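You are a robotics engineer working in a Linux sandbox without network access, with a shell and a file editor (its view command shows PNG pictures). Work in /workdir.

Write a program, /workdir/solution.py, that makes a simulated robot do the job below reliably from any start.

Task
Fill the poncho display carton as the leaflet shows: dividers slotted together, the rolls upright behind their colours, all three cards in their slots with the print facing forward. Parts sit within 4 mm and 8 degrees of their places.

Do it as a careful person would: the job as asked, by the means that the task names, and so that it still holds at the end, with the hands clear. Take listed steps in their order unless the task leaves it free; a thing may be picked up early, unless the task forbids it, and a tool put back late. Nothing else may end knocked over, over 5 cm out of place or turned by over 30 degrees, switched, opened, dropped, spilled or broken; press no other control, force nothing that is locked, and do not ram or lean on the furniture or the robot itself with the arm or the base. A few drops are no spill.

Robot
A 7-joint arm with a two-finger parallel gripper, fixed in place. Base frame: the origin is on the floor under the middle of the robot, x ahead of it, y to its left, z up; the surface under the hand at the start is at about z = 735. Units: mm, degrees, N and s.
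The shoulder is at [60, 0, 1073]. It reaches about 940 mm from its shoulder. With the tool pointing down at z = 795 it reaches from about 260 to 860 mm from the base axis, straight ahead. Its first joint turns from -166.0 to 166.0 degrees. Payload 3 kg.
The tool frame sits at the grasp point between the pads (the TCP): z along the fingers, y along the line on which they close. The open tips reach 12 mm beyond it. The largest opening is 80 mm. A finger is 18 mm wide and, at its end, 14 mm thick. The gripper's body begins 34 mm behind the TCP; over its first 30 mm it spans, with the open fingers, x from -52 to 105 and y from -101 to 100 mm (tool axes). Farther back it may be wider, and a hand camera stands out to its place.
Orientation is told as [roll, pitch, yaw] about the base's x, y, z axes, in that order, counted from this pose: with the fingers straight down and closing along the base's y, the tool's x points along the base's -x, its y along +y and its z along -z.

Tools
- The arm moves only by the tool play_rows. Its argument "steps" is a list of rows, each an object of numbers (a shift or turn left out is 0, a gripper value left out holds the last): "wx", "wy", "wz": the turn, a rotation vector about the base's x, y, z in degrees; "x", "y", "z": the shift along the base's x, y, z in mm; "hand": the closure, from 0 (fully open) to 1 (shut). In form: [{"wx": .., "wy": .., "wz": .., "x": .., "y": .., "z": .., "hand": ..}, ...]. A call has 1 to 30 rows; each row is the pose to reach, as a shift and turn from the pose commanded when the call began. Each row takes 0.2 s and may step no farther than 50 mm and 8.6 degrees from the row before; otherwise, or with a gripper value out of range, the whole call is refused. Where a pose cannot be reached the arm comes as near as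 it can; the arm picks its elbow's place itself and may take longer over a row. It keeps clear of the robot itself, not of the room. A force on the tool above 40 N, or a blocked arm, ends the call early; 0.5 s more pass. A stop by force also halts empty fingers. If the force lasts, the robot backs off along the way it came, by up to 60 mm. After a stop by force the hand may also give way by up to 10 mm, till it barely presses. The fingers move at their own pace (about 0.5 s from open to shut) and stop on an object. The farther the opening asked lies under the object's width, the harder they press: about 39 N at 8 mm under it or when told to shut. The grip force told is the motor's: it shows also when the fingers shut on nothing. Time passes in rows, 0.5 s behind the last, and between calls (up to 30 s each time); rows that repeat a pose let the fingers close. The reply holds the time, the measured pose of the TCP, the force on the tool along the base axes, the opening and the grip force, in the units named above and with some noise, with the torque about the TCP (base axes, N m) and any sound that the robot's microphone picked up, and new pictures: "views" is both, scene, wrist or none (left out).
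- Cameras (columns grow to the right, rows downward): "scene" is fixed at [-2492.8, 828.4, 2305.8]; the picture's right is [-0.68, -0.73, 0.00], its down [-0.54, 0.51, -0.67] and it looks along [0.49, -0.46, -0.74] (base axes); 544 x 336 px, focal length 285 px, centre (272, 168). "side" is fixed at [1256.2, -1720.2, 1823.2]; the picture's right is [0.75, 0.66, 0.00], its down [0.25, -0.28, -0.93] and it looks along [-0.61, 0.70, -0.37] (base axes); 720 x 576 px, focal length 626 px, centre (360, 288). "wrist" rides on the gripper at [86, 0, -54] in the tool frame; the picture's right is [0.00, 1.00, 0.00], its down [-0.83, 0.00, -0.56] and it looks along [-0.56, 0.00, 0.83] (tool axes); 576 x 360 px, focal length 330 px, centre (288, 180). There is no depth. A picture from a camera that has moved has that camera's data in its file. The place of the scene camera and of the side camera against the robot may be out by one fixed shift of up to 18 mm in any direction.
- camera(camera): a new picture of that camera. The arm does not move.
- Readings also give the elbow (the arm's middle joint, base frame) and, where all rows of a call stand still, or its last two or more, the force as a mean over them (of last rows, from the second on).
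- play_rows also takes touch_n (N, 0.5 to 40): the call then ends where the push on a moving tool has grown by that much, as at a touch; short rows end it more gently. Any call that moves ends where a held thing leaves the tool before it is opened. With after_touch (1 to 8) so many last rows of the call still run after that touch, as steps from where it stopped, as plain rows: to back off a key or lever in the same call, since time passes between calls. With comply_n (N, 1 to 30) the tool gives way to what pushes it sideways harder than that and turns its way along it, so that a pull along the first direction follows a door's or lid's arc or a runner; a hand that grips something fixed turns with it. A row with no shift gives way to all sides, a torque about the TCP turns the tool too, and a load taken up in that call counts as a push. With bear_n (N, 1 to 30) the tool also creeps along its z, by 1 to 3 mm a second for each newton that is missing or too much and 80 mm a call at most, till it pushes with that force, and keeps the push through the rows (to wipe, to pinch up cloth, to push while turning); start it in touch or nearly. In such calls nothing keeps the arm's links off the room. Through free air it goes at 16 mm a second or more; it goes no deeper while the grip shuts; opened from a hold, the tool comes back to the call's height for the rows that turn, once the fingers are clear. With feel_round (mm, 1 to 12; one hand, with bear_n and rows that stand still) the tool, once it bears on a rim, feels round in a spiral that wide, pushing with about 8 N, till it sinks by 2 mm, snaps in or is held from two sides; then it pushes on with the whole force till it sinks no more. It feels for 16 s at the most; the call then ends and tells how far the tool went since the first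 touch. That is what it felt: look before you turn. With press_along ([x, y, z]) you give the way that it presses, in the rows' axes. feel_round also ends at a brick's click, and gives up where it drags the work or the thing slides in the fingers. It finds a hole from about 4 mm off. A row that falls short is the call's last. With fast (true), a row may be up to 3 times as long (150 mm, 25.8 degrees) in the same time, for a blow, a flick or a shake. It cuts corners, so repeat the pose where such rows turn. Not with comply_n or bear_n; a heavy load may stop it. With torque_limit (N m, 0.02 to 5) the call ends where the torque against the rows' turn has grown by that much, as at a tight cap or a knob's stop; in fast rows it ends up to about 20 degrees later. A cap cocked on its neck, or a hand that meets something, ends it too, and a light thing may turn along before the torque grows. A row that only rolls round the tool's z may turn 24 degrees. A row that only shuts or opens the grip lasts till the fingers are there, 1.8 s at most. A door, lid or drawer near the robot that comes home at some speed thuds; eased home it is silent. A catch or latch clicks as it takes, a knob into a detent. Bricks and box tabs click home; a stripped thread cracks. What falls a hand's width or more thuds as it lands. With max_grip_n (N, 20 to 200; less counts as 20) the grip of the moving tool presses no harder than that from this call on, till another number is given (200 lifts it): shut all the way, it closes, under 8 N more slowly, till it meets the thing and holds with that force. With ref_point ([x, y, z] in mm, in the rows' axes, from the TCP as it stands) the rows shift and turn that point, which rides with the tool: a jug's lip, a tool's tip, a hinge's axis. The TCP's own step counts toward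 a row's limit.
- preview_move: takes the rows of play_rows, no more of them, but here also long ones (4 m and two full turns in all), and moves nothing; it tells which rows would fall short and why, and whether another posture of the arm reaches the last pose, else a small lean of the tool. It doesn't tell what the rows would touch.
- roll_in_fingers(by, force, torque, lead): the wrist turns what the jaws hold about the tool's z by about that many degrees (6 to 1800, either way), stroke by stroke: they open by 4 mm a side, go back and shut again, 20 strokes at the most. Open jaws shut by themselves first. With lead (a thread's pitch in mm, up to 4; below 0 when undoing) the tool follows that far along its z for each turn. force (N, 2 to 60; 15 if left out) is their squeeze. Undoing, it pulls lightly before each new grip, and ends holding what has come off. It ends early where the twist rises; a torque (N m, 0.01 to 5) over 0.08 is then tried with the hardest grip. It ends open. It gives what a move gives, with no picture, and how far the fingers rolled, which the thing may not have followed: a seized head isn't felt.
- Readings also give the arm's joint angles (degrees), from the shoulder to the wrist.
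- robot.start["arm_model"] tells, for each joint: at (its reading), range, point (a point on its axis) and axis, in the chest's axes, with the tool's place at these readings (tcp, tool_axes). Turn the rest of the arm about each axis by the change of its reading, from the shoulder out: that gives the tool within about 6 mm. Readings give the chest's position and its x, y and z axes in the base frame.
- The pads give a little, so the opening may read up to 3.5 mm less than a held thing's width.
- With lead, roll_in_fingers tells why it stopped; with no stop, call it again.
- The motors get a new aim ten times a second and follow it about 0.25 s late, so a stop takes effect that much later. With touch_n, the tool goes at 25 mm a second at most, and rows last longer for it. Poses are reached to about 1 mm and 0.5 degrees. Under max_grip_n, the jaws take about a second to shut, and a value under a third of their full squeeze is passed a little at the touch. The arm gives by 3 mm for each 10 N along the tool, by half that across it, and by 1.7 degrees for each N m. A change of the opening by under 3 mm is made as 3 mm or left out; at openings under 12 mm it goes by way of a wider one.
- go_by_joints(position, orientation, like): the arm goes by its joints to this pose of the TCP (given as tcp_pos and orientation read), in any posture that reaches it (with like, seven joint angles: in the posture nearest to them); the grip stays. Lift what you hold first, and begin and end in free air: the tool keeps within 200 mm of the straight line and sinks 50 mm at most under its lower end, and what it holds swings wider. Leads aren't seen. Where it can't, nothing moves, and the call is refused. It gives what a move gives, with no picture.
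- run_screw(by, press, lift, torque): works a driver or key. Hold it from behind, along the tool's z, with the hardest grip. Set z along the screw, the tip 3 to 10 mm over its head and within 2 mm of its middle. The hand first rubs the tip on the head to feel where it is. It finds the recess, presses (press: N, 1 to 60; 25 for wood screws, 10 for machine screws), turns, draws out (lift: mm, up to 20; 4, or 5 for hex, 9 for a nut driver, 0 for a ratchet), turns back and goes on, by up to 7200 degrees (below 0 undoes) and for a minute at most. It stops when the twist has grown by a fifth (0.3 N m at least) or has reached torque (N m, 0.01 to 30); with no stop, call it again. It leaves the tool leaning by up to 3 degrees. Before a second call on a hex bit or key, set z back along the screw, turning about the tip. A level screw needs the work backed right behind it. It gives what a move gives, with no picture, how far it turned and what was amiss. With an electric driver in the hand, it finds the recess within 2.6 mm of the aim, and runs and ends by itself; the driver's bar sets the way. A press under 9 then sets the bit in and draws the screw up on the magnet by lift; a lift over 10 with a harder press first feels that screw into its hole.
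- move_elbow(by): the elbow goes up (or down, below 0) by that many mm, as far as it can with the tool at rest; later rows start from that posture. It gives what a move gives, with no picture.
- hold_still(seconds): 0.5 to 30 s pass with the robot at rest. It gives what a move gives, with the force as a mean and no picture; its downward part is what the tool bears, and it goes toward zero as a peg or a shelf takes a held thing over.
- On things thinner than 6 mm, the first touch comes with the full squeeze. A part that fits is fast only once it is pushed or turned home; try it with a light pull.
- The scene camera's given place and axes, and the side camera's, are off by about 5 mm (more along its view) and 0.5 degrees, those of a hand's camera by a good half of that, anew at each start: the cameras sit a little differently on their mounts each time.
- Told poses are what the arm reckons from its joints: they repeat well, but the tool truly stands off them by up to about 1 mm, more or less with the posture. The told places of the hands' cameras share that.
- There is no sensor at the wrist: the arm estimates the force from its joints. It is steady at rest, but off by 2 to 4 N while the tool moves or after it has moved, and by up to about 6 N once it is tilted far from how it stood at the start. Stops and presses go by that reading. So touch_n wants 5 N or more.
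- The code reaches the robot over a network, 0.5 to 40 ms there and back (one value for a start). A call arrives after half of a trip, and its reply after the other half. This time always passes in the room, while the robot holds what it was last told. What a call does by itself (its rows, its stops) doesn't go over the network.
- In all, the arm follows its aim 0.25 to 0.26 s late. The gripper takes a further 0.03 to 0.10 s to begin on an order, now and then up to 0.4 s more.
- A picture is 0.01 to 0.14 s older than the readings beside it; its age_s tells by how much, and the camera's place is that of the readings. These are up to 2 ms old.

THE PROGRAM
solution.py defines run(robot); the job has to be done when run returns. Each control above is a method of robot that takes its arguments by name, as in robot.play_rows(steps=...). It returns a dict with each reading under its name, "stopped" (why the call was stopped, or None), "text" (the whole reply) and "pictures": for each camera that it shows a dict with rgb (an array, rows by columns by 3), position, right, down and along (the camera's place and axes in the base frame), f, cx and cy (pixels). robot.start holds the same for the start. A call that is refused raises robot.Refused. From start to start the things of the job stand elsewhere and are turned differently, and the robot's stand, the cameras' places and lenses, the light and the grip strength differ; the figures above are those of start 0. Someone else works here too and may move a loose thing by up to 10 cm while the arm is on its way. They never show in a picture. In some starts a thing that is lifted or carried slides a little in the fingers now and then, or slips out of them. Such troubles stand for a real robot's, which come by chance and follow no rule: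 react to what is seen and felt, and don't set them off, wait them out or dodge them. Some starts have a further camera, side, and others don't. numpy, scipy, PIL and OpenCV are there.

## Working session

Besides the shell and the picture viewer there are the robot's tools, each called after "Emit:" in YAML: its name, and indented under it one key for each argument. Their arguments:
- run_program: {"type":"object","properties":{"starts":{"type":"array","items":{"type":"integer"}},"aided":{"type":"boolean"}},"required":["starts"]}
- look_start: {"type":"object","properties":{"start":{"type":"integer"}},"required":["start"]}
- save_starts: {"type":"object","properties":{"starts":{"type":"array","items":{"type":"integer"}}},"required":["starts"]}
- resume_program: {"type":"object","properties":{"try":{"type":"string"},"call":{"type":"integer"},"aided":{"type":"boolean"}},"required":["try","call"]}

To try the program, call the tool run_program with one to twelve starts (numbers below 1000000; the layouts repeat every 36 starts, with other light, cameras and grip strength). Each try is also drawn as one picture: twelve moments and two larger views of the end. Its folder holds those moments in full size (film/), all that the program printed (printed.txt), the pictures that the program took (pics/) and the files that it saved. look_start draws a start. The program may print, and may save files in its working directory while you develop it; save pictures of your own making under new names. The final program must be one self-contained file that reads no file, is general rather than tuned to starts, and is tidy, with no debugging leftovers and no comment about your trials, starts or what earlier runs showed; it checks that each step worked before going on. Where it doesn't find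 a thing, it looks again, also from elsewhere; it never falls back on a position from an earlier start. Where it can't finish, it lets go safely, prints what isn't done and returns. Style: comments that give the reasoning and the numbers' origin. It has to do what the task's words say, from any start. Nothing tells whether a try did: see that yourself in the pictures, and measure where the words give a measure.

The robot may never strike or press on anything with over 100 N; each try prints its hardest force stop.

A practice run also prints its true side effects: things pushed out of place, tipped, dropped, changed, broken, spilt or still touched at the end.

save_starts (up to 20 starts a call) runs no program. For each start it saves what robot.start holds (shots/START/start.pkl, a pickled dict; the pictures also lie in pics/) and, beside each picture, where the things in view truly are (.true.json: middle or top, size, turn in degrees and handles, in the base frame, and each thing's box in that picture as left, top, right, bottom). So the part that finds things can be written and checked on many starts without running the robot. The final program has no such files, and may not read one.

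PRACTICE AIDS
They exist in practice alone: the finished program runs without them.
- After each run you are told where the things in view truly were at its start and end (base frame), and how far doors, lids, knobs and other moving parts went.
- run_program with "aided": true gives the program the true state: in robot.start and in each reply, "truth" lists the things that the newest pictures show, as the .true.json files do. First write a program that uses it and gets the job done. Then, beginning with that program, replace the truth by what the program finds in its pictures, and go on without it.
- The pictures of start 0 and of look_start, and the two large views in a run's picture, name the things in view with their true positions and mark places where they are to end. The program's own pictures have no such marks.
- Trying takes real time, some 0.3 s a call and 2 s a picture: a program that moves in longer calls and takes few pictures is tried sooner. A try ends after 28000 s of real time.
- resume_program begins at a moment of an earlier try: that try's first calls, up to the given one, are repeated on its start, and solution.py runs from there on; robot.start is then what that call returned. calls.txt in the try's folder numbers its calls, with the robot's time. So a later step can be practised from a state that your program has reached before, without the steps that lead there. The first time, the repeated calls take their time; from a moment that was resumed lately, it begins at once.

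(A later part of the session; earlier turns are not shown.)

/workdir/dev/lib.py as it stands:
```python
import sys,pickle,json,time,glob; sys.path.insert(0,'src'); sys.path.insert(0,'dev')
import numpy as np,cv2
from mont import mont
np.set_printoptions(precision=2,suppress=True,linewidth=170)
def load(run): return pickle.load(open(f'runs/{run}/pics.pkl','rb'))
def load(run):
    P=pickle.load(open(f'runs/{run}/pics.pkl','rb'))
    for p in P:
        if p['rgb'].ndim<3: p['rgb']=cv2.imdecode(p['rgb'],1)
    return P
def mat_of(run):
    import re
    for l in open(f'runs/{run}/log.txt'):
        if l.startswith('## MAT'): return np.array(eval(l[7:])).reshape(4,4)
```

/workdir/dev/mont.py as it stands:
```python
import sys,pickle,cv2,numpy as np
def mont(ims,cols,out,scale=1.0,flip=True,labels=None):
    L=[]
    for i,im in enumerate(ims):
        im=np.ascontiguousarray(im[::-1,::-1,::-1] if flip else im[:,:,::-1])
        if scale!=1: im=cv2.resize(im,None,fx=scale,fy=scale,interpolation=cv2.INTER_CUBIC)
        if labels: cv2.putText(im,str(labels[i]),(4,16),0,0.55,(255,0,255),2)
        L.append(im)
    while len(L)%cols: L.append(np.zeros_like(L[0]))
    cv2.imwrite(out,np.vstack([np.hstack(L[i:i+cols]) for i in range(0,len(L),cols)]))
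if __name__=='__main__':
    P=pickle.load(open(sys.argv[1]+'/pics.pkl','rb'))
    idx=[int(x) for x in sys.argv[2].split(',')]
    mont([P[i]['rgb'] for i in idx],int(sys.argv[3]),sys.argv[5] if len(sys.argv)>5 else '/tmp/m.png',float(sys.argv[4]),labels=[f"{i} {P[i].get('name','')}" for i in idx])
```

Emit:
run_program:
  starts: [200,201,202,203,204,205,206,207,208,209,210,211]

```text
start 200: the program ran to its end; ended at 883 s after 471 calls; force stops 0; side effects: none; picture: runs/036_start200/film.png
truly, at the start (base frame, mm): long divider middle [60.0, 590.0, 774.0], turned -45.0 degrees; long divider middle [91.0, 621.0, 774.0], turned -45.0 degrees; short divider middle [121.0, 651.0, 774.0], turned -45.0 degrees; short divider middle [151.0, 682.0, 774.0], turned -45.0 degrees; short divider middle [182.0, 712.0, 774.0], turned -45.0 degrees; yellow poncho roll middle [511.0, 141.0, 796.0], turned 24.0 degrees; yellow poncho roll middle [571.0, 328.0, 796.0], turned -51.0 degrees; yellow poncho roll middle [397.0, 270.0, 796.0], turned -70.0 degrees; red poncho roll middle [571.0, 212.0, 796.0], turned -35.0 degrees; red poncho roll middle [629.0, 386.0, 796.0], turned -50.0 degrees; red poncho roll middle [455.0, 328.0, 796.0], turned -69.0 degrees; blue poncho roll middle [641.0, 273.0, 796.0], turned 58.0 degrees; blue poncho roll middle [455.0, 212.0, 796.0], turned -53.0 degrees; blue poncho roll middle [513.0, 386.0, 796.0], turned -68.0 degrees; green poncho roll middle [687.0, 328.0, 796.0], turned -33.0 degrees; green poncho roll middle [513.0, 270.0, 796.0], turned -52.0 degrees
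truly, at the end (base frame, mm): long divider middle [382.0, 523.0, 778.0], turned -45.0 degrees; long divider middle [345.0, 486.0, 778.0], turned -45.0 degrees; short divider middle [326.0, 541.0, 778.0], turned -135.0 degrees; short divider middle [364.0, 504.0, 778.0], turned -135.0 degrees; short divider middle [401.0, 467.0, 778.0], turned -135.0 degrees; yellow poncho roll middle [307.0, 561.0, 800.0], turned 24.0 degrees; yellow poncho roll middle [270.0, 523.0, 800.0], turned -51.0 degrees; yellow poncho roll middle [345.0, 598.0, 800.0], turned -70.0 degrees; red poncho roll middle [345.0, 523.0, 800.0], turned -35.0 degrees; red poncho roll middle [308.0, 486.0, 800.0], turned -50.0 degrees; red poncho roll middle [383.0, 561.0, 800.0], turned -69.0 degrees; blue poncho roll middle [344.0, 449.0, 800.0], turned 57.0 degrees; blue poncho roll middle [421.0, 524.0, 800.0], turned -53.0 degrees; blue poncho roll middle [383.0, 486.0, 800.0], turned -68.0 degrees; green poncho roll middle [382.0, 412.0, 800.0], turned -33.0 degrees; green poncho roll middle [458.0, 486.0, 800.0], turned -59.0 degrees
The carton is filled.

start 201: the program ran to its end; ended at 757 s after 409 calls; force stops 0; side effects: none; picture: runs/036_start201/film.png
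truly, at the start (base frame, mm): long divider middle [60.0, 520.0, 774.0], turned -45.0 degrees; long divider middle [91.0, 550.0, 774.0], turned -45.0 degrees; short divider middle [121.0, 581.0, 774.0], turned -45.0 degrees; short divider middle [151.0, 611.0, 774.0], turned -45.0 degrees; short divider middle [182.0, 641.0, 774.0], turned -45.0 degrees; yellow poncho roll middle [513.0, 83.0, 796.0], turned -36.0 degrees; yellow poncho roll middle [593.0, 252.0, 796.0], turned -164.0 degrees; yellow poncho roll middle [397.0, 199.0, 796.0], turned -70.0 degrees; red poncho roll middle [571.0, 141.0, 796.0], turned -35.0 degrees; red poncho roll middle [629.0, 315.0, 796.0], turned -50.0 degrees; red poncho roll middle [455.0, 257.0, 796.0], turned -69.0 degrees; blue poncho roll middle [653.0, 197.0, 796.0], turned -120.0 degrees; blue poncho roll middle [455.0, 141.0, 796.0], turned -53.0 degrees; blue poncho roll middle [513.0, 315.0, 796.0], turned -68.0 degrees; green poncho roll middle [709.0, 257.0, 796.0], turned 41.0 degrees; green poncho roll middle [513.0, 199.0, 796.0], turned -52.0 degrees
truly, at the end (base frame, mm): long divider middle [382.0, 451.0, 778.0], turned -45.0 degrees; long divider middle [345.0, 414.0, 778.0], turned -45.0 degrees; short divider middle [326.0, 470.0, 778.0], turned -135.0 degrees; short divider middle [364.0, 433.0, 778.0], turned -135.0 degrees; short divider middle [401.0, 396.0, 778.0], turned -135.0 degrees; yellow poncho roll middle [306.0, 489.0, 800.0], turned -36.0 degrees; yellow poncho roll middle [271.0, 454.0, 800.0], turned -163.0 degrees; yellow poncho roll middle [344.0, 526.0, 800.0], turned -70.0 degrees; red poncho roll middle [344.0, 451.0, 800.0], turned -35.0 degrees; red poncho roll middle [307.0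, 413.0, 800.0], turned -50.0 degrees; red poncho roll middle [382.0, 489.0, 800.0], turned -69.0 degrees; blue poncho roll middle [345.0, 376.0, 800.0], turned -120.0 degrees; blue poncho roll middle [420.0, 452.0, 800.0], turned -53.0 degrees; blue poncho roll middle [382.0, 413.0, 800.0], turned -68.0 degrees; green poncho roll middle [385.0, 340.0, 800.0], turned 40.0 degrees; green poncho roll middle [458.0, 414.0, 800.0], turned -52.0 degrees
The carton is filled.

start 202: the program ran to its end; ended at 773 s after 411 calls; force stops 0; side effects: none; picture: runs/036_start202/film.png
truly, at the start (base frame, mm): long divider middle [95.0, 626.0, 774.0], turned -45.0 degrees; long divider middle [126.0, 656.0, 774.0], turned -45.0 degrees; short divider middle [156.0, 687.0, 774.0], turned -45.0 degrees; short divider middle [187.0, 717.0, 774.0], turned -45.0 degrees; short divider middle [217.0, 747.0, 774.0], turned -45.0 degrees; yellow poncho roll middle [549.0, 189.0, 796.0], turned -36.0 degrees; yellow poncho roll middle [607.0, 363.0, 796.0], turned -51.0 degrees; yellow poncho roll middle [428.0, 317.0, 796.0], turned 11.0 degrees; red poncho roll middle [607.0, 247.0, 796.0], turned -35.0 degrees; red poncho roll middle [646.0, 416.0, 796.0], turned -139.0 degrees; red poncho roll middle [491.0, 363.0, 796.0], turned -69.0 degrees; blue poncho roll middle [665.0, 305.0, 796.0], turned -34.0 degrees; blue poncho roll middle [491.0, 247.0, 796.0], turned -53.0 degrees; blue poncho roll middle [549.0, 421.0, 796.0], turned -68.0 degrees; green poncho roll middle [723.0, 363.0, 796.0], turned -33.0 degrees; green poncho roll middle [538.0, 301.0, 796.0], turned -112.0 degrees
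truly, at the end (base frame, mm): long divider middle [420.0, 559.0, 778.0], turned -45.0 degrees; long divider middle [383.0, 522.0, 778.0], turned -45.0 degrees; short divider middle [364.0, 578.0, 778.0], turned -135.0 degrees; short divider middle [401.0, 541.0, 778.0], turned -135.0 degrees; short divider middle [439.0, 503.0, 778.0], turned -135.0 degrees; yellow poncho roll middle [345.0, 596.0, 800.0], turned -36.0 degrees; yellow poncho roll middle [308.0, 559.0, 800.0], turned -51.0 degrees; yellow poncho roll middle [382.0, 634.0, 800.0], turned 11.0 degrees; red poncho roll middle [382.0, 560.0, 800.0], turned -35.0 degrees; red poncho roll middle [345.0, 522.0, 800.0], turned -140.0 degrees; red poncho roll middle [420.0, 597.0, 800.0], turned -69.0 degrees; blue poncho roll middle [383.0, 485.0, 800.0], turned -34.0 degrees; blue poncho roll middle [457.0, 559.0, 800.0], turned -53.0 degrees; blue poncho roll middle [420.0, 522.0, 800.0], turned -68.0 degrees; green poncho roll middle [422.0, 448.0, 800.0], turned -36.0 degrees; green poncho roll middle [495.0, 521.0, 800.0], turned -112.0 degrees
The carton is filled.

start 203: the program ran to its end; ended at 808 s after 431 calls; force stops 0; side effects: none; picture: runs/036_start203/film.png
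truly, at the start (base frame, mm): long divider middle [-11.0, 590.0, 774.0], turned -45.0 degrees; long divider middle [20.0, 621.0, 774.0], turned -45.0 degrees; short divider middle [50.0, 651.0, 774.0], turned -45.0 degrees; short divider middle [81.0, 682.0, 774.0], turned -45.0 degrees; short divider middle [111.0, 712.0, 774.0], turned -45.0 degrees; yellow poncho roll middle [450.0, 148.0, 796.0], turned 34.0 degrees; yellow poncho roll middle [501.0, 328.0, 796.0], turned -51.0 degrees; yellow poncho roll middle [327.0, 270.0, 796.0], turned -70.0 degrees; red poncho roll middle [501.0, 212.0, 796.0], turned -35.0 degrees; red poncho roll middle [559.0, 386.0, 796.0], turned -50.0 degrees; red poncho roll middle [385.0, 328.0, 796.0], turned -69.0 degrees; blue poncho roll middle [559.0, 270.0, 796.0], turned -34.0 degrees; blue poncho roll middle [385.0, 212.0, 796.0], turned -53.0 degrees; blue poncho roll middle [443.0, 386.0, 796.0], turned -68.0 degrees; green poncho roll middle [617.0, 328.0, 796.0], turned -33.0 degrees; green poncho roll middle [443.0, 270.0, 796.0], turned -52.0 degrees
truly, at the end (base frame, mm): long divider middle [317.0, 524.0, 778.0], turned -45.0 degrees; long divider middle [279.0, 487.0, 778.0], turned -45.0 degrees; short divider middle [260.0, 543.0, 778.0], turned -136.0 degrees; short divider middle [297.0, 506.0, 778.0], turned -135.0 degrees; yellow poncho roll middle [241.0, 561.0, 800.0], turned 33.0 degrees; yellow poncho roll middle [205.0, 527.0, 800.0], turned -51.0 degrees; yellow poncho roll middle [280.0, 598.0, 800.0], turned -70.0 degrees; red poncho roll middle [279.0, 524.0, 800.0], turned -35.0 degrees; red poncho roll middle [241.0, 487.0, 800.0], turned -50.0 degrees; red poncho roll middle [316.0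, 561.0, 800.0], turned -69.0 degrees; blue poncho roll middle [279.0, 449.0, 800.0], turned -34.0 degrees; blue poncho roll middle [353.0, 523.0, 800.0], turned -54.0 degrees; blue poncho roll middle [316.0, 486.0, 800.0], turned -68.0 degrees; green poncho roll middle [319.0, 412.0, 800.0], turned -36.0 degrees; green poncho roll middle [392.0, 486.0, 800.0], turned -52.0 degrees; green poncho roll middle [353.0, 449.0, 800.0], turned -67.0 degrees
The carton is filled.

start 204: the program ran to its end; ended at 856 s after 457 calls; force stops 0; side effects: none; picture: runs/036_start204/film.png
truly, at the start (base frame, mm): long divider middle [95.0, 626.0, 774.0], turned -45.0 degrees; long divider middle [126.0, 656.0, 774.0], turned -45.0 degrees; short divider middle [156.0, 687.0, 774.0], turned -45.0 degrees; short divider middle [187.0, 717.0, 774.0], turned -45.0 degrees; short divider middle [217.0, 747.0, 774.0], turned -45.0 degrees; yellow poncho roll middle [549.0, 189.0, 796.0], turned -36.0 degrees; yellow poncho roll middle [607.0, 363.0, 796.0], turned -51.0 degrees; yellow poncho roll middle [433.0, 305.0, 796.0], turned -70.0 degrees; red poncho roll middle [607.0, 247.0, 796.0], turned -35.0 degrees; red poncho roll middle [665.0, 421.0, 796.0], turned -50.0 degrees; red poncho roll middle [491.0, 363.0, 796.0], turned -69.0 degrees; blue poncho roll middle [665.0, 305.0, 796.0], turned -34.0 degrees; blue poncho roll middle [491.0, 247.0, 796.0], turned -53.0 degrees; blue poncho roll middle [534.0, 426.0, 796.0], turned 10.0 degrees; green poncho roll middle [723.0, 363.0, 796.0], turned -33.0 degrees; green poncho roll middle [549.0, 305.0, 796.0], turned -52.0 degrees
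truly, at the end (base frame, mm): long divider middle [417.0, 559.0, 778.0], turned -45.0 degrees; long divider middle [380.0, 521.0, 778.0], turned -44.0 degrees; short divider middle [361.0, 576.0, 778.0], turned -135.0 degrees; short divider middle [399.0, 539.0, 778.0], turned -134.0 degrees; short divider middle [437.0, 502.0, 778.0], turned -134.0 degrees; yellow poncho roll middle [342.0, 595.0, 800.0], turned -34.0 degrees; yellow poncho roll middle [305.0, 557.0, 800.0], turned -51.0 degrees; yellow poncho roll middle [379.0, 632.0, 800.0], turned -69.0 degrees; red poncho roll middle [379.0, 558.0, 800.0], turned -34.0 degrees; red poncho roll middle [345.0, 521.0, 800.0], turned -52.0 degrees; red poncho roll middle [417.0, 596.0, 800.0], turned -69.0 degrees; blue poncho roll middle [381.0, 482.0, 800.0], turned -34.0 degrees; blue poncho roll middle [455.0, 558.0, 800.0], turned -53.0 degrees; blue poncho roll middle [417.0, 520.0, 800.0], turned 10.0 degrees; green poncho roll middle [422.0, 446.0, 800.0], turned -35.0 degrees; green poncho roll middle [492.0, 521.0, 800.0], turned -52.0 degrees
The carton is filled.

start 205: the program ran to its end; ended at 914 s after 483 calls; force stops 0; side effects: none; picture: runs/036_start205/film.png
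truly, at the start (base frame, mm): long divider middle [202.0, 590.0, 774.0], turned -45.0 degrees; long divider middle [232.0, 621.0, 774.0], turned -45.0 degrees; short divider middle [262.0, 651.0, 774.0], turned -45.0 degrees; short divider middle [293.0, 682.0, 774.0], turned -45.0 degrees; short divider middle [323.0, 712.0, 774.0], turned -45.0 degrees; yellow poncho roll middle [655.0, 154.0, 796.0], turned -36.0 degrees; yellow poncho roll middle [713.0, 328.0, 796.0], turned -51.0 degrees; yellow poncho roll middle [540.0, 288.0, 796.0], turned -52.0 degrees; red poncho roll middle [713.0, 212.0, 796.0], turned -35.0 degrees; red poncho roll middle [771.0, 386.0, 796.0], turned -50.0 degrees; red poncho roll middle [597.0, 328.0, 796.0], turned -69.0 degrees; blue poncho roll middle [771.0, 270.0, 796.0], turned -34.0 degrees; blue poncho roll middle [597.0, 212.0, 796.0], turned -53.0 degrees; blue poncho roll middle [655.0, 386.0, 796.0], turned -68.0 degrees; green poncho roll middle [829.0, 328.0, 796.0], turned -33.0 degrees; green poncho roll middle [655.0, 270.0, 796.0], turned -52.0 degrees
truly, at the end (base frame, mm): long divider middle [526.0, 524.0, 778.0], turned -45.0 degrees; long divider middle [488.0, 486.0, 778.0], turned -45.0 degrees; short divider middle [469.0, 542.0, 778.0], turned -135.0 degrees; short divider middle [506.0, 505.0, 778.0], turned -135.0 degrees; short divider middle [544.0, 467.0, 778.0], turned -135.0 degrees; yellow poncho roll middle [450.0, 561.0, 800.0], turned -36.0 degrees; yellow poncho roll middle [413.0, 524.0, 800.0], turned -51.0 degrees; yellow poncho roll middle [488.0, 598.0, 800.0], turned -38.0 degrees; red poncho roll middle [488.0, 524.0, 800.0], turned -35.0 degrees; red poncho roll middle [449.0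, 486.0, 800.0], turned -50.0 degrees; red poncho roll middle [526.0, 561.0, 800.0], turned -69.0 degrees; blue poncho roll middle [488.0, 449.0, 800.0], turned -34.0 degrees; blue poncho roll middle [563.0, 523.0, 800.0], turned -54.0 degrees; blue poncho roll middle [525.0, 486.0, 800.0], turned -68.0 degrees; green poncho roll middle [526.0, 411.0, 800.0], turned -35.0 degrees; green poncho roll middle [601.0, 485.0, 800.0], turned -52.0 degrees
The carton is filled.

start 206: the program ran to its end; ended at 2368 s after 1031 calls; force stops 0; side effects: none; picture: runs/036_start206/film.png
truly, at the start (base frame, mm): long divider middle [95.0, 484.0, 774.0], turned -45.0 degrees; long divider middle [126.0, 515.0, 774.0], turned -45.0 degrees; short divider middle [156.0, 545.0, 774.0], turned -45.0 degrees; short divider middle [187.0, 576.0, 774.0], turned -45.0 degrees; short divider middle [217.0, 606.0, 774.0], turned -45.0 degrees; yellow poncho roll middle [549.0, 48.0, 796.0], turned -36.0 degrees; yellow poncho roll middle [607.0, 222.0, 796.0], turned -51.0 degrees; yellow poncho roll middle [433.0, 164.0, 796.0], turned -70.0 degrees; red poncho roll middle [607.0, 106.0, 796.0], turned -35.0 degrees; red poncho roll middle [681.0, 281.0, 796.0], turned -52.0 degrees; red poncho roll middle [491.0, 222.0, 796.0], turned -69.0 degrees; blue poncho roll middle [665.0, 164.0, 796.0], turned -34.0 degrees; blue poncho roll middle [491.0, 106.0, 796.0], turned -53.0 degrees; blue poncho roll middle [549.0, 280.0, 796.0], turned -68.0 degrees; green poncho roll middle [723.0, 222.0, 796.0], turned -33.0 degrees; green poncho roll middle [549.0, 164.0, 796.0], turned -52.0 degrees
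truly, at the end (base frame, mm): long divider middle [419.0, 416.0, 778.0], turned -45.0 degrees; long divider middle [382.0, 379.0, 778.0], turned -45.0 degrees; short divider middle [363.0, 435.0, 778.0], turned -135.0 degrees; short divider middle [401.0, 397.0, 778.0], turned -135.0 degrees; short divider middle [437.0, 361.0, 778.0], turned -135.0 degrees; yellow poncho roll middle [344.0, 454.0, 800.0], turned -36.0 degrees; yellow poncho roll middle [308.0, 419.0, 800.0], turned -48.0 degrees; yellow poncho roll middle [382.0, 491.0, 800.0], turned -71.0 degrees; red poncho roll middle [382.0, 416.0, 800.0], turned -35.0 degrees; red poncho roll middle [344.0, 380.0, 800.0], turned -52.0 degrees; red poncho roll middle [419.0, 454.0, 800.0], turned -69.0 degrees; blue poncho roll middle [381.0, 341.0, 800.0], turned -34.0 degrees; blue poncho roll middle [457.0, 416.0, 800.0], turned -53.0 degrees; blue poncho roll middle [419.0, 379.0, 800.0], turned -68.0 degrees; green poncho roll middle [421.0, 306.0, 800.0], turned -36.0 degrees; green poncho roll middle [493.0, 378.0, 800.0], turned -52.0 degrees
The carton is filled.

start 207: the program ran to its end; ended at 861 s after 453 calls; force stops 0; side effects: none; picture: runs/036_start207/film.png
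truly, at the start (base frame, mm): long divider middle [95.0, 555.0, 774.0], turned -45.0 degrees; long divider middle [126.0, 585.0, 774.0], turned -45.0 degrees; short divider middle [156.0, 616.0, 774.0], turned -45.0 degrees; short divider middle [187.0, 646.0, 774.0], turned -45.0 degrees; short divider middle [217.0, 677.0, 774.0], turned -45.0 degrees; yellow poncho roll middle [549.0, 119.0, 796.0], turned -36.0 degrees; yellow poncho roll middle [607.0, 293.0, 796.0], turned -51.0 degrees; yellow poncho roll middle [433.0, 235.0, 796.0], turned -70.0 degrees; red poncho roll middle [607.0, 177.0, 796.0], turned -35.0 degrees; red poncho roll middle [665.0, 351.0, 796.0], turned -50.0 degrees; red poncho roll middle [491.0, 293.0, 796.0], turned -69.0 degrees; blue poncho roll middle [665.0, 235.0, 796.0], turned -34.0 degrees; blue poncho roll middle [491.0, 177.0, 796.0], turned -53.0 degrees; blue poncho roll middle [549.0, 351.0, 796.0], turned -68.0 degrees; green poncho roll middle [723.0, 293.0, 796.0], turned -33.0 degrees; green poncho roll middle [549.0, 235.0, 796.0], turned -52.0 degrees
truly, at the end (base frame, mm): long divider middle [419.0, 490.0, 778.0], turned -45.0 degrees; long divider middle [382.0, 453.0, 778.0], turned -45.0 degrees; short divider middle [363.0, 509.0, 778.0], turned -135.0 degrees; short divider middle [401.0, 471.0, 778.0], turned -136.0 degrees; short divider middle [438.0, 433.0, 778.0], turned -135.0 degrees; yellow poncho roll middle [345.0, 528.0, 800.0], turned -36.0 degrees; yellow poncho roll middle [308.0, 493.0, 800.0], turned -50.0 degrees; yellow poncho roll middle [383.0, 565.0, 800.0], turned -70.0 degrees; red poncho roll middle [382.0, 490.0, 800.0], turned -35.0 degrees; red poncho roll middle [344.0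, 453.0, 800.0], turned -51.0 degrees; red poncho roll middle [421.0, 528.0, 800.0], turned -69.0 degrees; blue poncho roll middle [381.0, 415.0, 800.0], turned -34.0 degrees; blue poncho roll middle [457.0, 490.0, 800.0], turned -53.0 degrees; blue poncho roll middle [420.0, 453.0, 800.0], turned -68.0 degrees; green poncho roll middle [421.0, 379.0, 800.0], turned -35.0 degrees; green poncho roll middle [494.0, 452.0, 800.0], turned -52.0 degrees
The carton is filled.

start 208: the program ran to its end; ended at 768 s after 411 calls; force stops 0; side effects: none; picture: runs/036_start208/film.png
truly, at the start (base frame, mm): long divider middle [95.0, 484.0, 774.0], turned -45.0 degrees; long divider middle [126.0, 515.0, 774.0], turned -45.0 degrees; short divider middle [156.0, 545.0, 774.0], turned -45.0 degrees; short divider middle [187.0, 576.0, 774.0], turned -45.0 degrees; short divider middle [217.0, 606.0, 774.0], turned -45.0 degrees; yellow poncho roll middle [549.0, 48.0, 796.0], turned -36.0 degrees; yellow poncho roll middle [607.0, 222.0, 796.0], turned -51.0 degrees; yellow poncho roll middle [433.0, 164.0, 796.0], turned -70.0 degrees; red poncho roll middle [607.0, 106.0, 796.0], turned -35.0 degrees; red poncho roll middle [665.0, 280.0, 796.0], turned -50.0 degrees; red poncho roll middle [491.0, 222.0, 796.0], turned -69.0 degrees; blue poncho roll middle [665.0, 164.0, 796.0], turned -34.0 degrees; blue poncho roll middle [491.0, 106.0, 796.0], turned -53.0 degrees; blue poncho roll middle [549.0, 280.0, 796.0], turned -68.0 degrees; green poncho roll middle [743.0, 214.0, 796.0], turned 67.0 degrees; green poncho roll middle [549.0, 164.0, 796.0], turned -52.0 degrees
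truly, at the end (base frame, mm): long divider middle [420.0, 418.0, 778.0], turned -45.0 degrees; long divider middle [383.0, 381.0, 778.0], turned -45.0 degrees; short divider middle [364.0, 437.0, 778.0], turned -136.0 degrees; short divider middle [401.0, 399.0, 778.0], turned -136.0 degrees; short divider middle [439.0, 362.0, 778.0], turned -135.0 degrees; yellow poncho roll middle [346.0, 456.0, 800.0], turned -36.0 degrees; yellow poncho roll middle [307.0, 419.0, 800.0], turned -52.0 degrees; yellow poncho roll middle [382.0, 493.0, 800.0], turned -70.0 degrees; red poncho roll middle [381.0, 419.0, 800.0], turned -35.0 degrees; red poncho roll middle [345.0, 381.0, 800.0], turned -50.0 degrees; red poncho roll middle [421.0, 455.0, 800.0], turned -69.0 degrees; blue poncho roll middle [382.0, 342.0, 800.0], turned -34.0 degrees; blue poncho roll middle [458.0, 418.0, 800.0], turned -53.0 degrees; blue poncho roll middle [420.0, 380.0, 800.0], turned -68.0 degrees; green poncho roll middle [422.0, 307.0, 800.0], turned 64.0 degrees; green poncho roll middle [495.0, 380.0, 800.0], turned -53.0 degrees
The carton is filled.

start 209: the program ran to its end; ended at 960 s after 507 calls; force stops 0; side effects: none; picture: runs/036_start209/film.png
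truly, at the start (base frame, mm): long divider middle [95.0, 555.0, 774.0], turned -45.0 degrees; long divider middle [126.0, 585.0, 774.0], turned -45.0 degrees; short divider middle [156.0, 616.0, 774.0], turned -45.0 degrees; short divider middle [187.0, 646.0, 774.0], turned -45.0 degrees; short divider middle [217.0, 677.0, 774.0], turned -45.0 degrees; yellow poncho roll middle [549.0, 119.0, 796.0], turned -36.0 degrees; yellow poncho roll middle [607.0, 293.0, 796.0], turned -51.0 degrees; yellow poncho roll middle [433.0, 235.0, 796.0], turned -70.0 degrees; red poncho roll middle [607.0, 177.0, 796.0], turned -35.0 degrees; red poncho roll middle [665.0, 351.0, 796.0], turned -50.0 degrees; red poncho roll middle [491.0, 293.0, 796.0], turned -69.0 degrees; blue poncho roll middle [665.0, 235.0, 796.0], turned -34.0 degrees; blue poncho roll middle [491.0, 177.0, 796.0], turned -53.0 degrees; blue poncho roll middle [549.0, 351.0, 796.0], turned -68.0 degrees; green poncho roll middle [733.0, 291.0, 796.0], turned 24.0 degrees; green poncho roll middle [549.0, 235.0, 796.0], turned -52.0 degrees
truly, at the end (base frame, mm): long divider middle [417.0, 488.0, 778.0], turned -44.0 degrees; long divider middle [381.0, 450.0, 778.0], turned -44.0 degrees; short divider middle [361.0, 506.0, 778.0], turned -134.0 degrees; short divider middle [399.0, 469.0, 778.0], turned -134.0 degrees; short divider middle [437.0, 432.0, 778.0], turned -133.0 degrees; yellow poncho roll middle [341.0, 524.0, 800.0], turned -35.0 degrees; yellow poncho roll middle [306.0, 489.0, 800.0], turned -47.0 degrees; yellow poncho roll middle [378.0, 562.0, 800.0], turned -69.0 degrees; red poncho roll middle [380.0, 488.0, 800.0], turned -34.0 degrees; red poncho roll middle [343.0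, 448.0, 800.0], turned -49.0 degrees; red poncho roll middle [416.0, 525.0, 800.0], turned -68.0 degrees; blue poncho roll middle [381.0, 412.0, 800.0], turned -33.0 degrees; blue poncho roll middle [455.0, 488.0, 800.0], turned -52.0 degrees; blue poncho roll middle [418.0, 451.0, 800.0], turned -68.0 degrees; green poncho roll middle [422.0, 376.0, 800.0], turned 23.0 degrees; green poncho roll middle [494.0, 452.0, 800.0], turned -52.0 degrees
The carton is filled.

start 210: the program ran to its end; ended at 864 s after 471 calls; force stops 0; side effects: none; picture: runs/036_start210/film.png
truly, at the start (base frame, mm): long divider middle [131.0, 590.0, 774.0], turned -45.0 degrees; long divider middle [161.0, 621.0, 774.0], turned -45.0 degrees; short divider middle [192.0, 651.0, 774.0], turned -45.0 degrees; short divider middle [222.0, 682.0, 774.0], turned -45.0 degrees; short divider middle [252.0, 712.0, 774.0], turned -45.0 degrees; yellow poncho roll middle [584.0, 154.0, 796.0], turned -36.0 degrees; yellow poncho roll middle [642.0, 328.0, 796.0], turned -51.0 degrees; yellow poncho roll middle [468.0, 270.0, 796.0], turned -70.0 degrees; red poncho roll middle [642.0, 212.0, 796.0], turned -35.0 degrees; red poncho roll middle [700.0, 386.0, 796.0], turned -50.0 degrees; red poncho roll middle [526.0, 328.0, 796.0], turned -69.0 degrees; blue poncho roll middle [700.0, 270.0, 796.0], turned -34.0 degrees; blue poncho roll middle [526.0, 212.0, 796.0], turned -53.0 degrees; blue poncho roll middle [584.0, 386.0, 796.0], turned -68.0 degrees; green poncho roll middle [758.0, 328.0, 796.0], turned -33.0 degrees; green poncho roll middle [584.0, 270.0, 796.0], turned -52.0 degrees
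truly, at the end (base frame, mm): long divider middle [457.0, 525.0, 778.0], turned -45.0 degrees; long divider middle [420.0, 488.0, 778.0], turned -45.0 degrees; short divider middle [401.0, 544.0, 778.0], turned -134.0 degrees; short divider middle [438.0, 506.0, 778.0], turned -135.0 degrees; yellow poncho roll middle [381.0, 561.0, 800.0], turned -35.0 degrees; yellow poncho roll middle [344.0, 524.0, 800.0], turned -51.0 degrees; yellow poncho roll middle [418.0, 600.0, 800.0], turned -70.0 degrees; red poncho roll middle [419.0, 525.0, 800.0], turned -34.0 degrees; red poncho roll middle [382.0, 487.0, 800.0], turned -50.0 degrees; red poncho roll middle [457.0, 563.0, 800.0], turned -69.0 degrees; blue poncho roll middle [420.0, 449.0, 800.0], turned -34.0 degrees; blue poncho roll middle [494.0, 526.0, 800.0], turned -53.0 degrees; blue poncho roll middle [457.0, 487.0, 800.0], turned -68.0 degrees; green poncho roll middle [460.0, 414.0, 800.0], turned -35.0 degrees; green poncho roll middle [532.0, 488.0, 800.0], turned -52.0 degrees; green poncho roll middle [495.0, 450.0, 800.0], turned -67.0 degrees
The carton is filled.

start 211: the program ran to its end; ended at 780 s after 415 calls; force stops 0; side effects: none; picture: runs/036_start211/film.png
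truly, at the start (base frame, mm): long divider middle [60.0, 520.0, 774.0], turned -45.0 degrees; long divider middle [91.0, 550.0, 774.0], turned -45.0 degrees; short divider middle [121.0, 581.0, 774.0], turned -45.0 degrees; short divider middle [151.0, 611.0, 774.0], turned -45.0 degrees; short divider middle [182.0, 641.0, 774.0], turned -45.0 degrees; yellow poncho roll middle [513.0, 83.0, 796.0], turned -36.0 degrees; yellow poncho roll middle [571.0, 257.0, 796.0], turned -51.0 degrees; yellow poncho roll middle [397.0, 199.0, 796.0], turned -70.0 degrees; red poncho roll middle [571.0, 141.0, 796.0], turned -35.0 degrees; red poncho roll middle [629.0, 315.0, 796.0], turned -50.0 degrees; red poncho roll middle [455.0, 257.0, 796.0], turned -69.0 degrees; blue poncho roll middle [629.0, 199.0, 796.0], turned -34.0 degrees; blue poncho roll middle [455.0, 141.0, 796.0], turned -53.0 degrees; blue poncho roll middle [513.0, 315.0, 796.0], turned -68.0 degrees; green poncho roll middle [696.0, 241.0, 796.0], turned 159.0 degrees; green poncho roll middle [513.0, 199.0, 796.0], turned -52.0 degrees
truly, at the end (base frame, mm): long divider middle [383.0, 451.0, 778.0], turned -45.0 degrees; long divider middle [346.0, 415.0, 778.0], turned -45.0 degrees; short divider middle [328.0, 470.0, 778.0], turned -135.0 degrees; short divider middle [364.0, 433.0, 778.0], turned -135.0 degrees; short divider middle [402.0, 395.0, 778.0], turned -135.0 degrees; yellow poncho roll middle [309.0, 489.0, 800.0], turned -36.0 degrees; yellow poncho roll middle [272.0, 453.0, 800.0], turned -50.0 degrees; yellow poncho roll middle [346.0, 527.0, 800.0], turned -70.0 degrees; red poncho roll middle [347.0, 452.0, 800.0], turned -35.0 degrees; red poncho roll middle [308.0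, 414.0, 800.0], turned -50.0 degrees; red poncho roll middle [385.0, 489.0, 800.0], turned -69.0 degrees; blue poncho roll middle [347.0, 377.0, 800.0], turned -34.0 degrees; blue poncho roll middle [421.0, 451.0, 800.0], turned -53.0 degrees; blue poncho roll middle [384.0, 415.0, 800.0], turned -68.0 degrees; green poncho roll middle [386.0, 341.0, 800.0], turned 157.0 degrees; green poncho roll middle [458.0, 414.0, 800.0], turned -52.0 degrees
The carton is filled.
```

```bash
cd /workdir; ls runs/036_start204 runs/036_start204/film; ls runs/036_start204/pics | tail -4; cat runs/036_start204/printed.txt; ls start0 start0/pics; ls shots | head -3; ls shots/$(ls shots | head -1) shots/$(ls shots | head -1)/pics
```

```text
runs/036_start204:
calls.txt
film
film.png
pics
printed.txt
solution.py

runs/036_start204/film:
00_0s.png
01_37s.png
02_63s.png
03_101s.png
04_146s.png
05_213s.png
06_271s.png
07_380s.png
08_525s.png
09_685s.png
10_762s.png
11_856s.png
508_wrist.json
508_wrist.png
510_wrist.json
510_wrist.png
The carton is filled.
start0:
pics

start0/pics:
000_scene.json
000_scene.png
000_side.json
000_side.png
000_wrist.json
000_wrist.png
0
1
10
shots/0:
pics
start.pkl

shots/0/pics:
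000_scene.json
000_scene.png
000_scene.true.json
000_side.json
000_side.png
000_side.true.json
000_wrist.json
000_wrist.png
000_wrist.true.json
```

View /workdir/runs/036_start204/film.png

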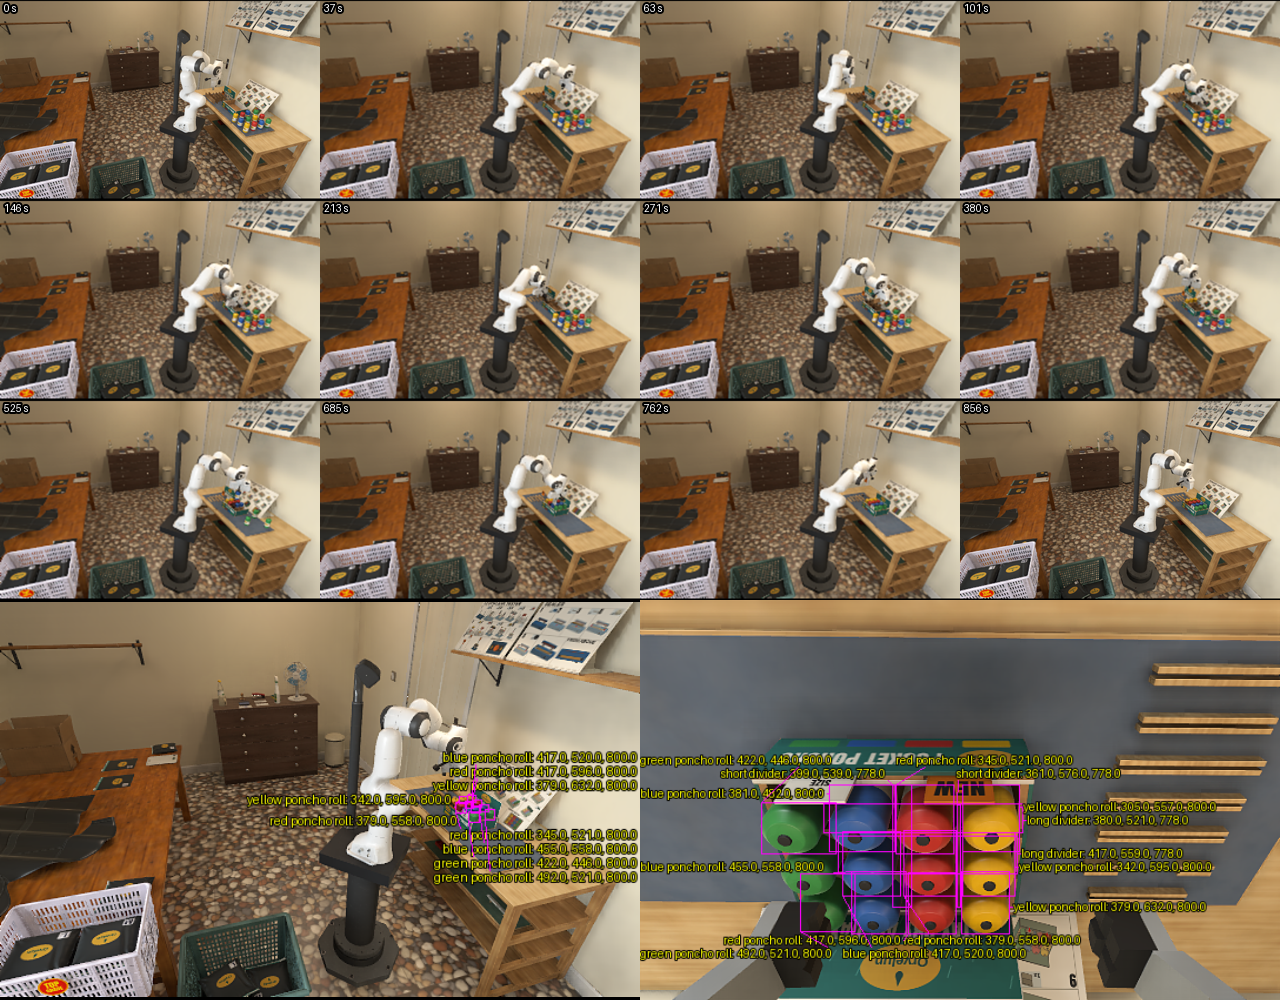

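```bash
cd /workdir; cat > /tmp/t.py <<'E'
import sys,pickle; sys.path.insert(0,'dev')
from lib import *
P=pickle.load(open('runs/033_start155/pics.pkl','rb'))
print(str(P[-1]['truth'])[:1500])
print(open('shots/0/pics/000_wrist.true.json').read()[:2500])
E
python3 /tmp/t.py
```

```text
[{'name': 'long divider', 'centre': [491.0, 486.0, 778.0], 'size': [221.0, 3.0, 56.0], 'yaw': -45.0, 'tilt': 0, 'foot_top_z': [750.0, 806.0]}, {'name': 'long divider', 'centre': [453.0, 449.0, 778.0], 'size': [221.0, 3.0, 56.0], 'yaw': -45.0, 'tilt': 0, 'foot_top_z': [750.0, 806.0]}, {'name': 'short divider', 'centre': [435.0, 505.0, 778.0], 'size': [154.0, 3.0, 56.0], 'yaw': -135.0, 'tilt': 0, 'foot_top_z': [750.0, 806.0]}, {'name': 'short divider', 'centre': [472.0, 467.0, 778.0], 'size': [154.0, 3.0, 56.0], 'yaw': -135.0, 'tilt': 0, 'foot_top_z': [750.0, 806.0]}, {'name': 'short divider', 'centre': [509.0, 430.0, 778.0], 'size': [154.0, 3.0, 56.0], 'yaw': -135.0, 'tilt': 0, 'foot_top_z': [750.0, 806.0]}, {'name': 'yellow poncho roll', 'centre': [416.0, 525.0, 800.0], 'size': [46.0, 46.0, 100.0], 'yaw': -36.0, 'tilt': 0, 'foot_top_z': [750.0, 850.0]}, {'name': 'yellow poncho roll', 'centre': [379.0, 489.0, 800.0], 'size': [46.0, 46.0, 100.0], 'yaw': -51.0, 'tilt': 0, 'foot_top_z': [750.0, 850.0]}, {'name': 'yellow poncho roll', 'centre': [454.0, 561.0, 800.0], 'size': [46.0, 46.0, 100.0], 'yaw': -70.0, 'tilt': 0, 'foot_top_z': [750.0, 850.0]}, {'name': 'red poncho roll', 'centre': [453.0, 486.0, 800.0], 'size': [46.0, 46.0, 100.0], 'yaw': -35.0, 'tilt': 0, 'foot_top_z': [750.0, 850.0]}, {'name': 'red poncho roll', 'centre': [415.0, 449.0, 800.0], 'size': [46.0, 46.0, 100.0], 'yaw': -50.0, 'tilt': 0, 'foot_top_z': [750.0, 850.0]}, {'name': 'red poncho roll', 'centre': [491.0
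{"time_s": 0.0, "things": [{"name": "long divider", "centre": [95.0, 555.0, 774.0], "size": [221.0, 3.0, 56.0], "yaw": -45.0, "tilt": 0, "foot_top_z": [746.0, 802.0]}, {"name": "long divider", "centre": [126.0, 585.0, 774.0], "size": [221.0, 3.0, 56.0], "yaw": -45.0, "tilt": 0, "foot_top_z": [746.0, 802.0]}, {"name": "short divider", "centre": [156.0, 616.0, 774.0], "size": [154.0, 3.0, 56.0], "yaw": -45.0, "tilt": 0, "foot_top_z": [746.0, 802.0]}, {"name": "short divider", "centre": [187.0, 646.0, 774.0], "size": [154.0, 3.0, 56.0], "yaw": -45.0, "tilt": 0, "foot_top_z": [746.0, 802.0]}, {"name": "short divider", "centre": [217.0, 677.0, 774.0], "size": [154.0, 3.0, 56.0], "yaw": -45.0, "tilt": 0, "foot_top_z": [746.0, 802.0]}, {"name": "yellow poncho roll", "centre": [549.0, 119.0, 796.0], "size": [46.0, 46.0, 100.0], "yaw": -36.0, "tilt": 0, "foot_top_z": [746.0, 846.0], "box": [126, 91, 203, 175]}, {"name": "yellow poncho roll", "centre": [611.0, 281.0, 796.0], "size": [46.0, 46.0, 100.0], "yaw": 65.0, "tilt": 0, "foot_top_z": [746.0, 846.0], "box": [315, 146, 370, 229]}, {"name": "yellow poncho roll", "centre": [433.0, 235.0, 796.0], "size": [46.0, 46.0, 100.0], "yaw": -70.0, "tilt": 0, "foot_top_z": [746.0, 846.0], "box": [265, 0, 333, 28]}, {"name": "red poncho roll", "centre": [607.0, 177.0, 796.0], "size": [46.0, 46.0, 100.0], "yaw": -35.0, "tilt": 0, "foot_top_z": [746.0, 846.0], "box": [207, 143, 262, 226]}, {"name": "red poncho roll", "centre": [665.0, 351.0, 796.0], "size": [46.0, 46.0, 100.0], "yaw": -50.0, "tilt": 0, "foot_top_z": [746.0, 846.0], "box": [369, 186, 431, 268]}, {"name": "red poncho roll", "centre": [491.0, 293.0, 796.0], "size": [46.0, 46.0, 100.0], "yaw": -69.0, "tilt": 0, "foot_top_z": [746.0, 846.0], "box": [333, 27, 409, 111]}, {"name":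 "blue poncho roll", "centre": [665.0, 235.0, 796.0], "size": [46.0, 46.0, 100.0], "yaw": -34.0, "tilt": 0, "foot_top_z": [746.0, 846.0], "box": [272, 186, 317, 268]}, {"name": "blue poncho roll", "centre": [491.0, 177.0, 796.0], "size": [46.0, 46.0, 100.0], "yaw": -53.0, "tilt": 0, "foot_top_z": [746.0, 846.0], "box": [185, 27, 257, 111]}, {"name": "blue poncho roll", "centre": [549.0, 351.0, 796.0], "size": [46.0, 46.0, 100.0], "yaw": -68.0, "tilt": 0, "foot_top_z": [746.0, 846.0], "box": [385, 91, 466, 175]}, {"name": "green poncho roll", "centre": [722.0, 282.0, 796.0], "size": [46.0, 46.0, 100.0], "yaw": 55.0, "tilt": 0, "foot_top_z": [746.0, 846.0], "box": [313, 223, 356, 302]}, {"name
```

View /workdir/start0/pics/000_wrist.png

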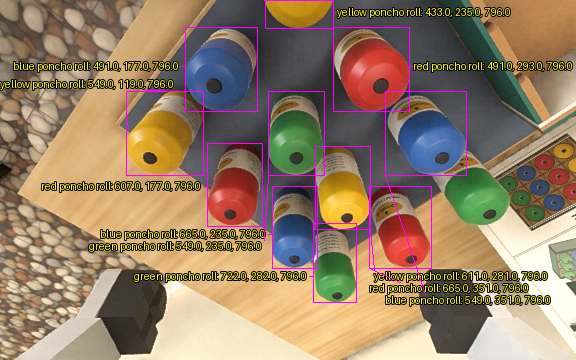

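```bash
cd /workdir; cat > dev/meas.py <<'E'
import sys,numpy as np
from scipy.optimize import least_squares
for line in sys.stdin:
    if not line.strip(): continue
    name,div,rolls=line.split('|')
    D=np.array(div.split(),float).reshape(-1,2); T=rolls.split()
    nominal=np.array([(26.5,0),(-26.5,0),(0,53),(0,0),(0,-53)])[:len(D)]
    R=lambda a:np.array([[np.cos(a),-np.sin(a)],[np.sin(a),np.cos(a)]])
    f=least_squares(lambda p:(nominal@R(p[2]).T+p[:2]-D).ravel(),[*D[3],np.arctan2(*(D[0]-D[1])[::-1])]); p=f.x
    out=[]
    for c,x,y in zip(T[::3],T[1::3],T[2::3]):
        uv=(np.array([float(x),float(y)])-p[:2])@R(p[2]); v=dict(y=79.5,r=26.5,b=-26.5,g=-79.5)[c]
        out.append((np.hypot(uv[0]-53*round(uv[0]/53),uv[1]-v),c,round(uv[0]/53),(uv-(53*round(uv[0]/53),v)).round(1)))
    out.sort(key=lambda o:-o[0])
    print(name,'dividers',np.abs(f.fun).max().round(1),'cells',len({o[1:3] for o in out}),'worst',[(round(float(o[0]),1),o[1],o[2],o[3].tolist()) for o in out[:2]])
E
python3 dev/meas.py <<'E'
200|382 523 345 486 326 541 364 504 401 467|y 307 561 y 270 523 y 345 598 r 345 523 r 308 486 r 383 561 b 344 449 b 421 524 b 383 486 g 382 412 g 458 486
201|382 451 345 414 326 470 364 433 401 396|y 306 489 y 271 454 y 344 526 r 344 451 r 307 413 r 382 489 b 345 376 b 420 452 b 382 413 g 385 340 g 458 414
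202|420 559 383 522 364 578 401 541 439 503|y 345 596 y 308 559 y 382 634 r 382 560 r 345 522 r 420 597 b 383 485 b 457 559 b 420 522 g 422 448 g 495 521
203|317 524 279 487 260 543 297 506|y 241 561 y 205 527 y 280 598 r 279 524 r 241 487 r 316 561 b 279 449 b 353 523 b 316 486 g 319 412 g 392 486 g 353 449
204|417 559 380 521 361 576 399 539 437 502|y 342 595 y 305 557 y 379 632 r 379 558 r 345 521 r 417 596 b 381 482 b 455 558 b 417 520 g 422 446 g 492 521
205|526 524 488 486 469 542 506 505 544 467|y 450 561 y 413 524 y 488 598 r 488 524 r 449 486 r 526 561 b 488 449 b 563 523 b 525 486 g 526 411 g 601 485
206|419 416 382 379 363 435 401 397 437 361|y 344 454 y 308 419 y 382 491 r 382 416 r 344 380 r 419 454 b 381 341 b 457 416 b 419 379 g 421 306 g 493 378
207|419 490 382 453 363 509 401 471 438 433|y 345 528 y 308 493 y 383 565 r 382 490 r 344 453 r 421 528 b 381 415 b 457 490 b 420 453 g 421 379 g 494 452
208|420 418 383 381 364 437 401 399 439 362|y 346 456 y 307 419 y 382 493 r 381 419 r 345 381 r 421 455 b 382 342 b 458 418 b 420 380 g 422 307 g 495 380
209|417 488 381 450 361 506 399 469 437 432|y 341 524 y 306 489 y 378 562 r 380 488 r 343 448 r 416 525 b 381 412 b 455 488 b 418 451 g 422 376 g 494 452
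210|457 525 420 488 401 544 438 506|y 381 561 y 344 524 y 418 600 r 419 525 r 382 487 r 457 563 b 420 449 b 494 526 b 457 487 g 460 414 g 532 488 g 495 450
211|383 451 346 415 328 470 364 433 402 395|y 309 489 y 272 453 y 346 527 r 347 452 r 308 414 r 385 489 b 347 377 b 421 451 b 384 415 g 386 341 g 458 414
E
cat > dev/last.py <<'E'
import sys,glob,cv2,numpy as np
ims=[]
for r in sorted(glob.glob(f'runs/{sys.argv[1]}_start*')):
    f=sorted(glob.glob(r+'/pics/*_wrist.png'),key=lambda s:int(s.split('/')[-1].split('_')[0]))
    im=cv2.imread(f[-int(sys.argv[2])]); im=np.ascontiguousarray(im[::-1,::-1]); cv2.putText(im,r[-3:],(5,20),0,.7,(255,0,255),2); ims.append(im)
while len(ims)%3: ims.append(ims[0]*0)
cv2.imwrite('/tmp/m.png',np.vstack([np.hstack(ims[i:i+3]) for i in range(0,len(ims),3)]))
E
python3 dev/last.py 036 1; for s in runs/036_start*; do echo $s $(grep -c "left the tool" $s/calls.txt); done; tail -3 runs/036_start206/calls.txt
```

```text
200 dividers 0.6 cells 11 worst [(1.6, 'g', -1, [0.4, 1.6]), (1.6, 'b', -1, [-0.0, 1.6])]
201 dividers 0.6 cells 11 worst [(3.2, 'y', -1, [2.9, 1.2]), (2.3, 'g', -1, [2.1, -1.0])]
202 dividers 0.4 cells 11 worst [(2.2, 'g', -1, [2.1, -0.5]), (0.9, 'r', 0, [-0.0, 0.9])]
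203 dividers 0.6 cells 12 worst [(2.9, 'g', -1, [2.2, -2.0]), (2.6, 'y', -1, [2.4, 1.0])]
204 dividers 0.6 cells 11 worst [(3.2, 'g', -1, [2.3, -2.3]), (2.4, 'r', -1, [2.3, -0.8])]
205 dividers 0.7 cells 11 worst [(1.4, 'r', -1, [-1.0, 0.9]), (1.3, 'g', 1, [-0.2, -1.3])]
206 dividers 0.9 cells 11 worst [(3.0, 'y', -1, [2.8, 1.0]), (2.8, 'g', -1, [2.8, 0.2])]
207 dividers 0.5 cells 11 worst [(2.7, 'y', -1, [2.5, 1.1]), (2.7, 'g', -1, [2.7, -0.4])]
208 dividers 0.4 cells 11 worst [(2.3, 'g', -1, [2.2, -0.4]), (1.9, 'r', 0, [-0.6, 1.8])]
209 dividers 0.4 cells 11 worst [(2.9, 'y', -1, [2.7, 1.2]), (2.8, 'g', -1, [2.2, -1.7])]
210 dividers 0.4 cells 12 worst [(3.5, 'g', -1, [3.2, -1.3]), (2.1, 'y', 0, [-2.1, -0.3])]
211 dividers 0.8 cells 11 worst [(4.0, 'g', -1, [3.9, -0.9]), (1.6, 'b', -1, [1.3, -0.9])]
runs/036_start200 0
runs/036_start201 0
runs/036_start202 0
runs/036_start203 0
runs/036_start204 0
runs/036_start205 0
runs/036_start206 0
runs/036_start207 0
runs/036_start208 0
runs/036_start209 0
runs/036_start210 0
runs/036_start211 0
1029 2365.4 s play_rows
1030 2366.6 s go_by_joints
1031 2367.5 s play_rows
```

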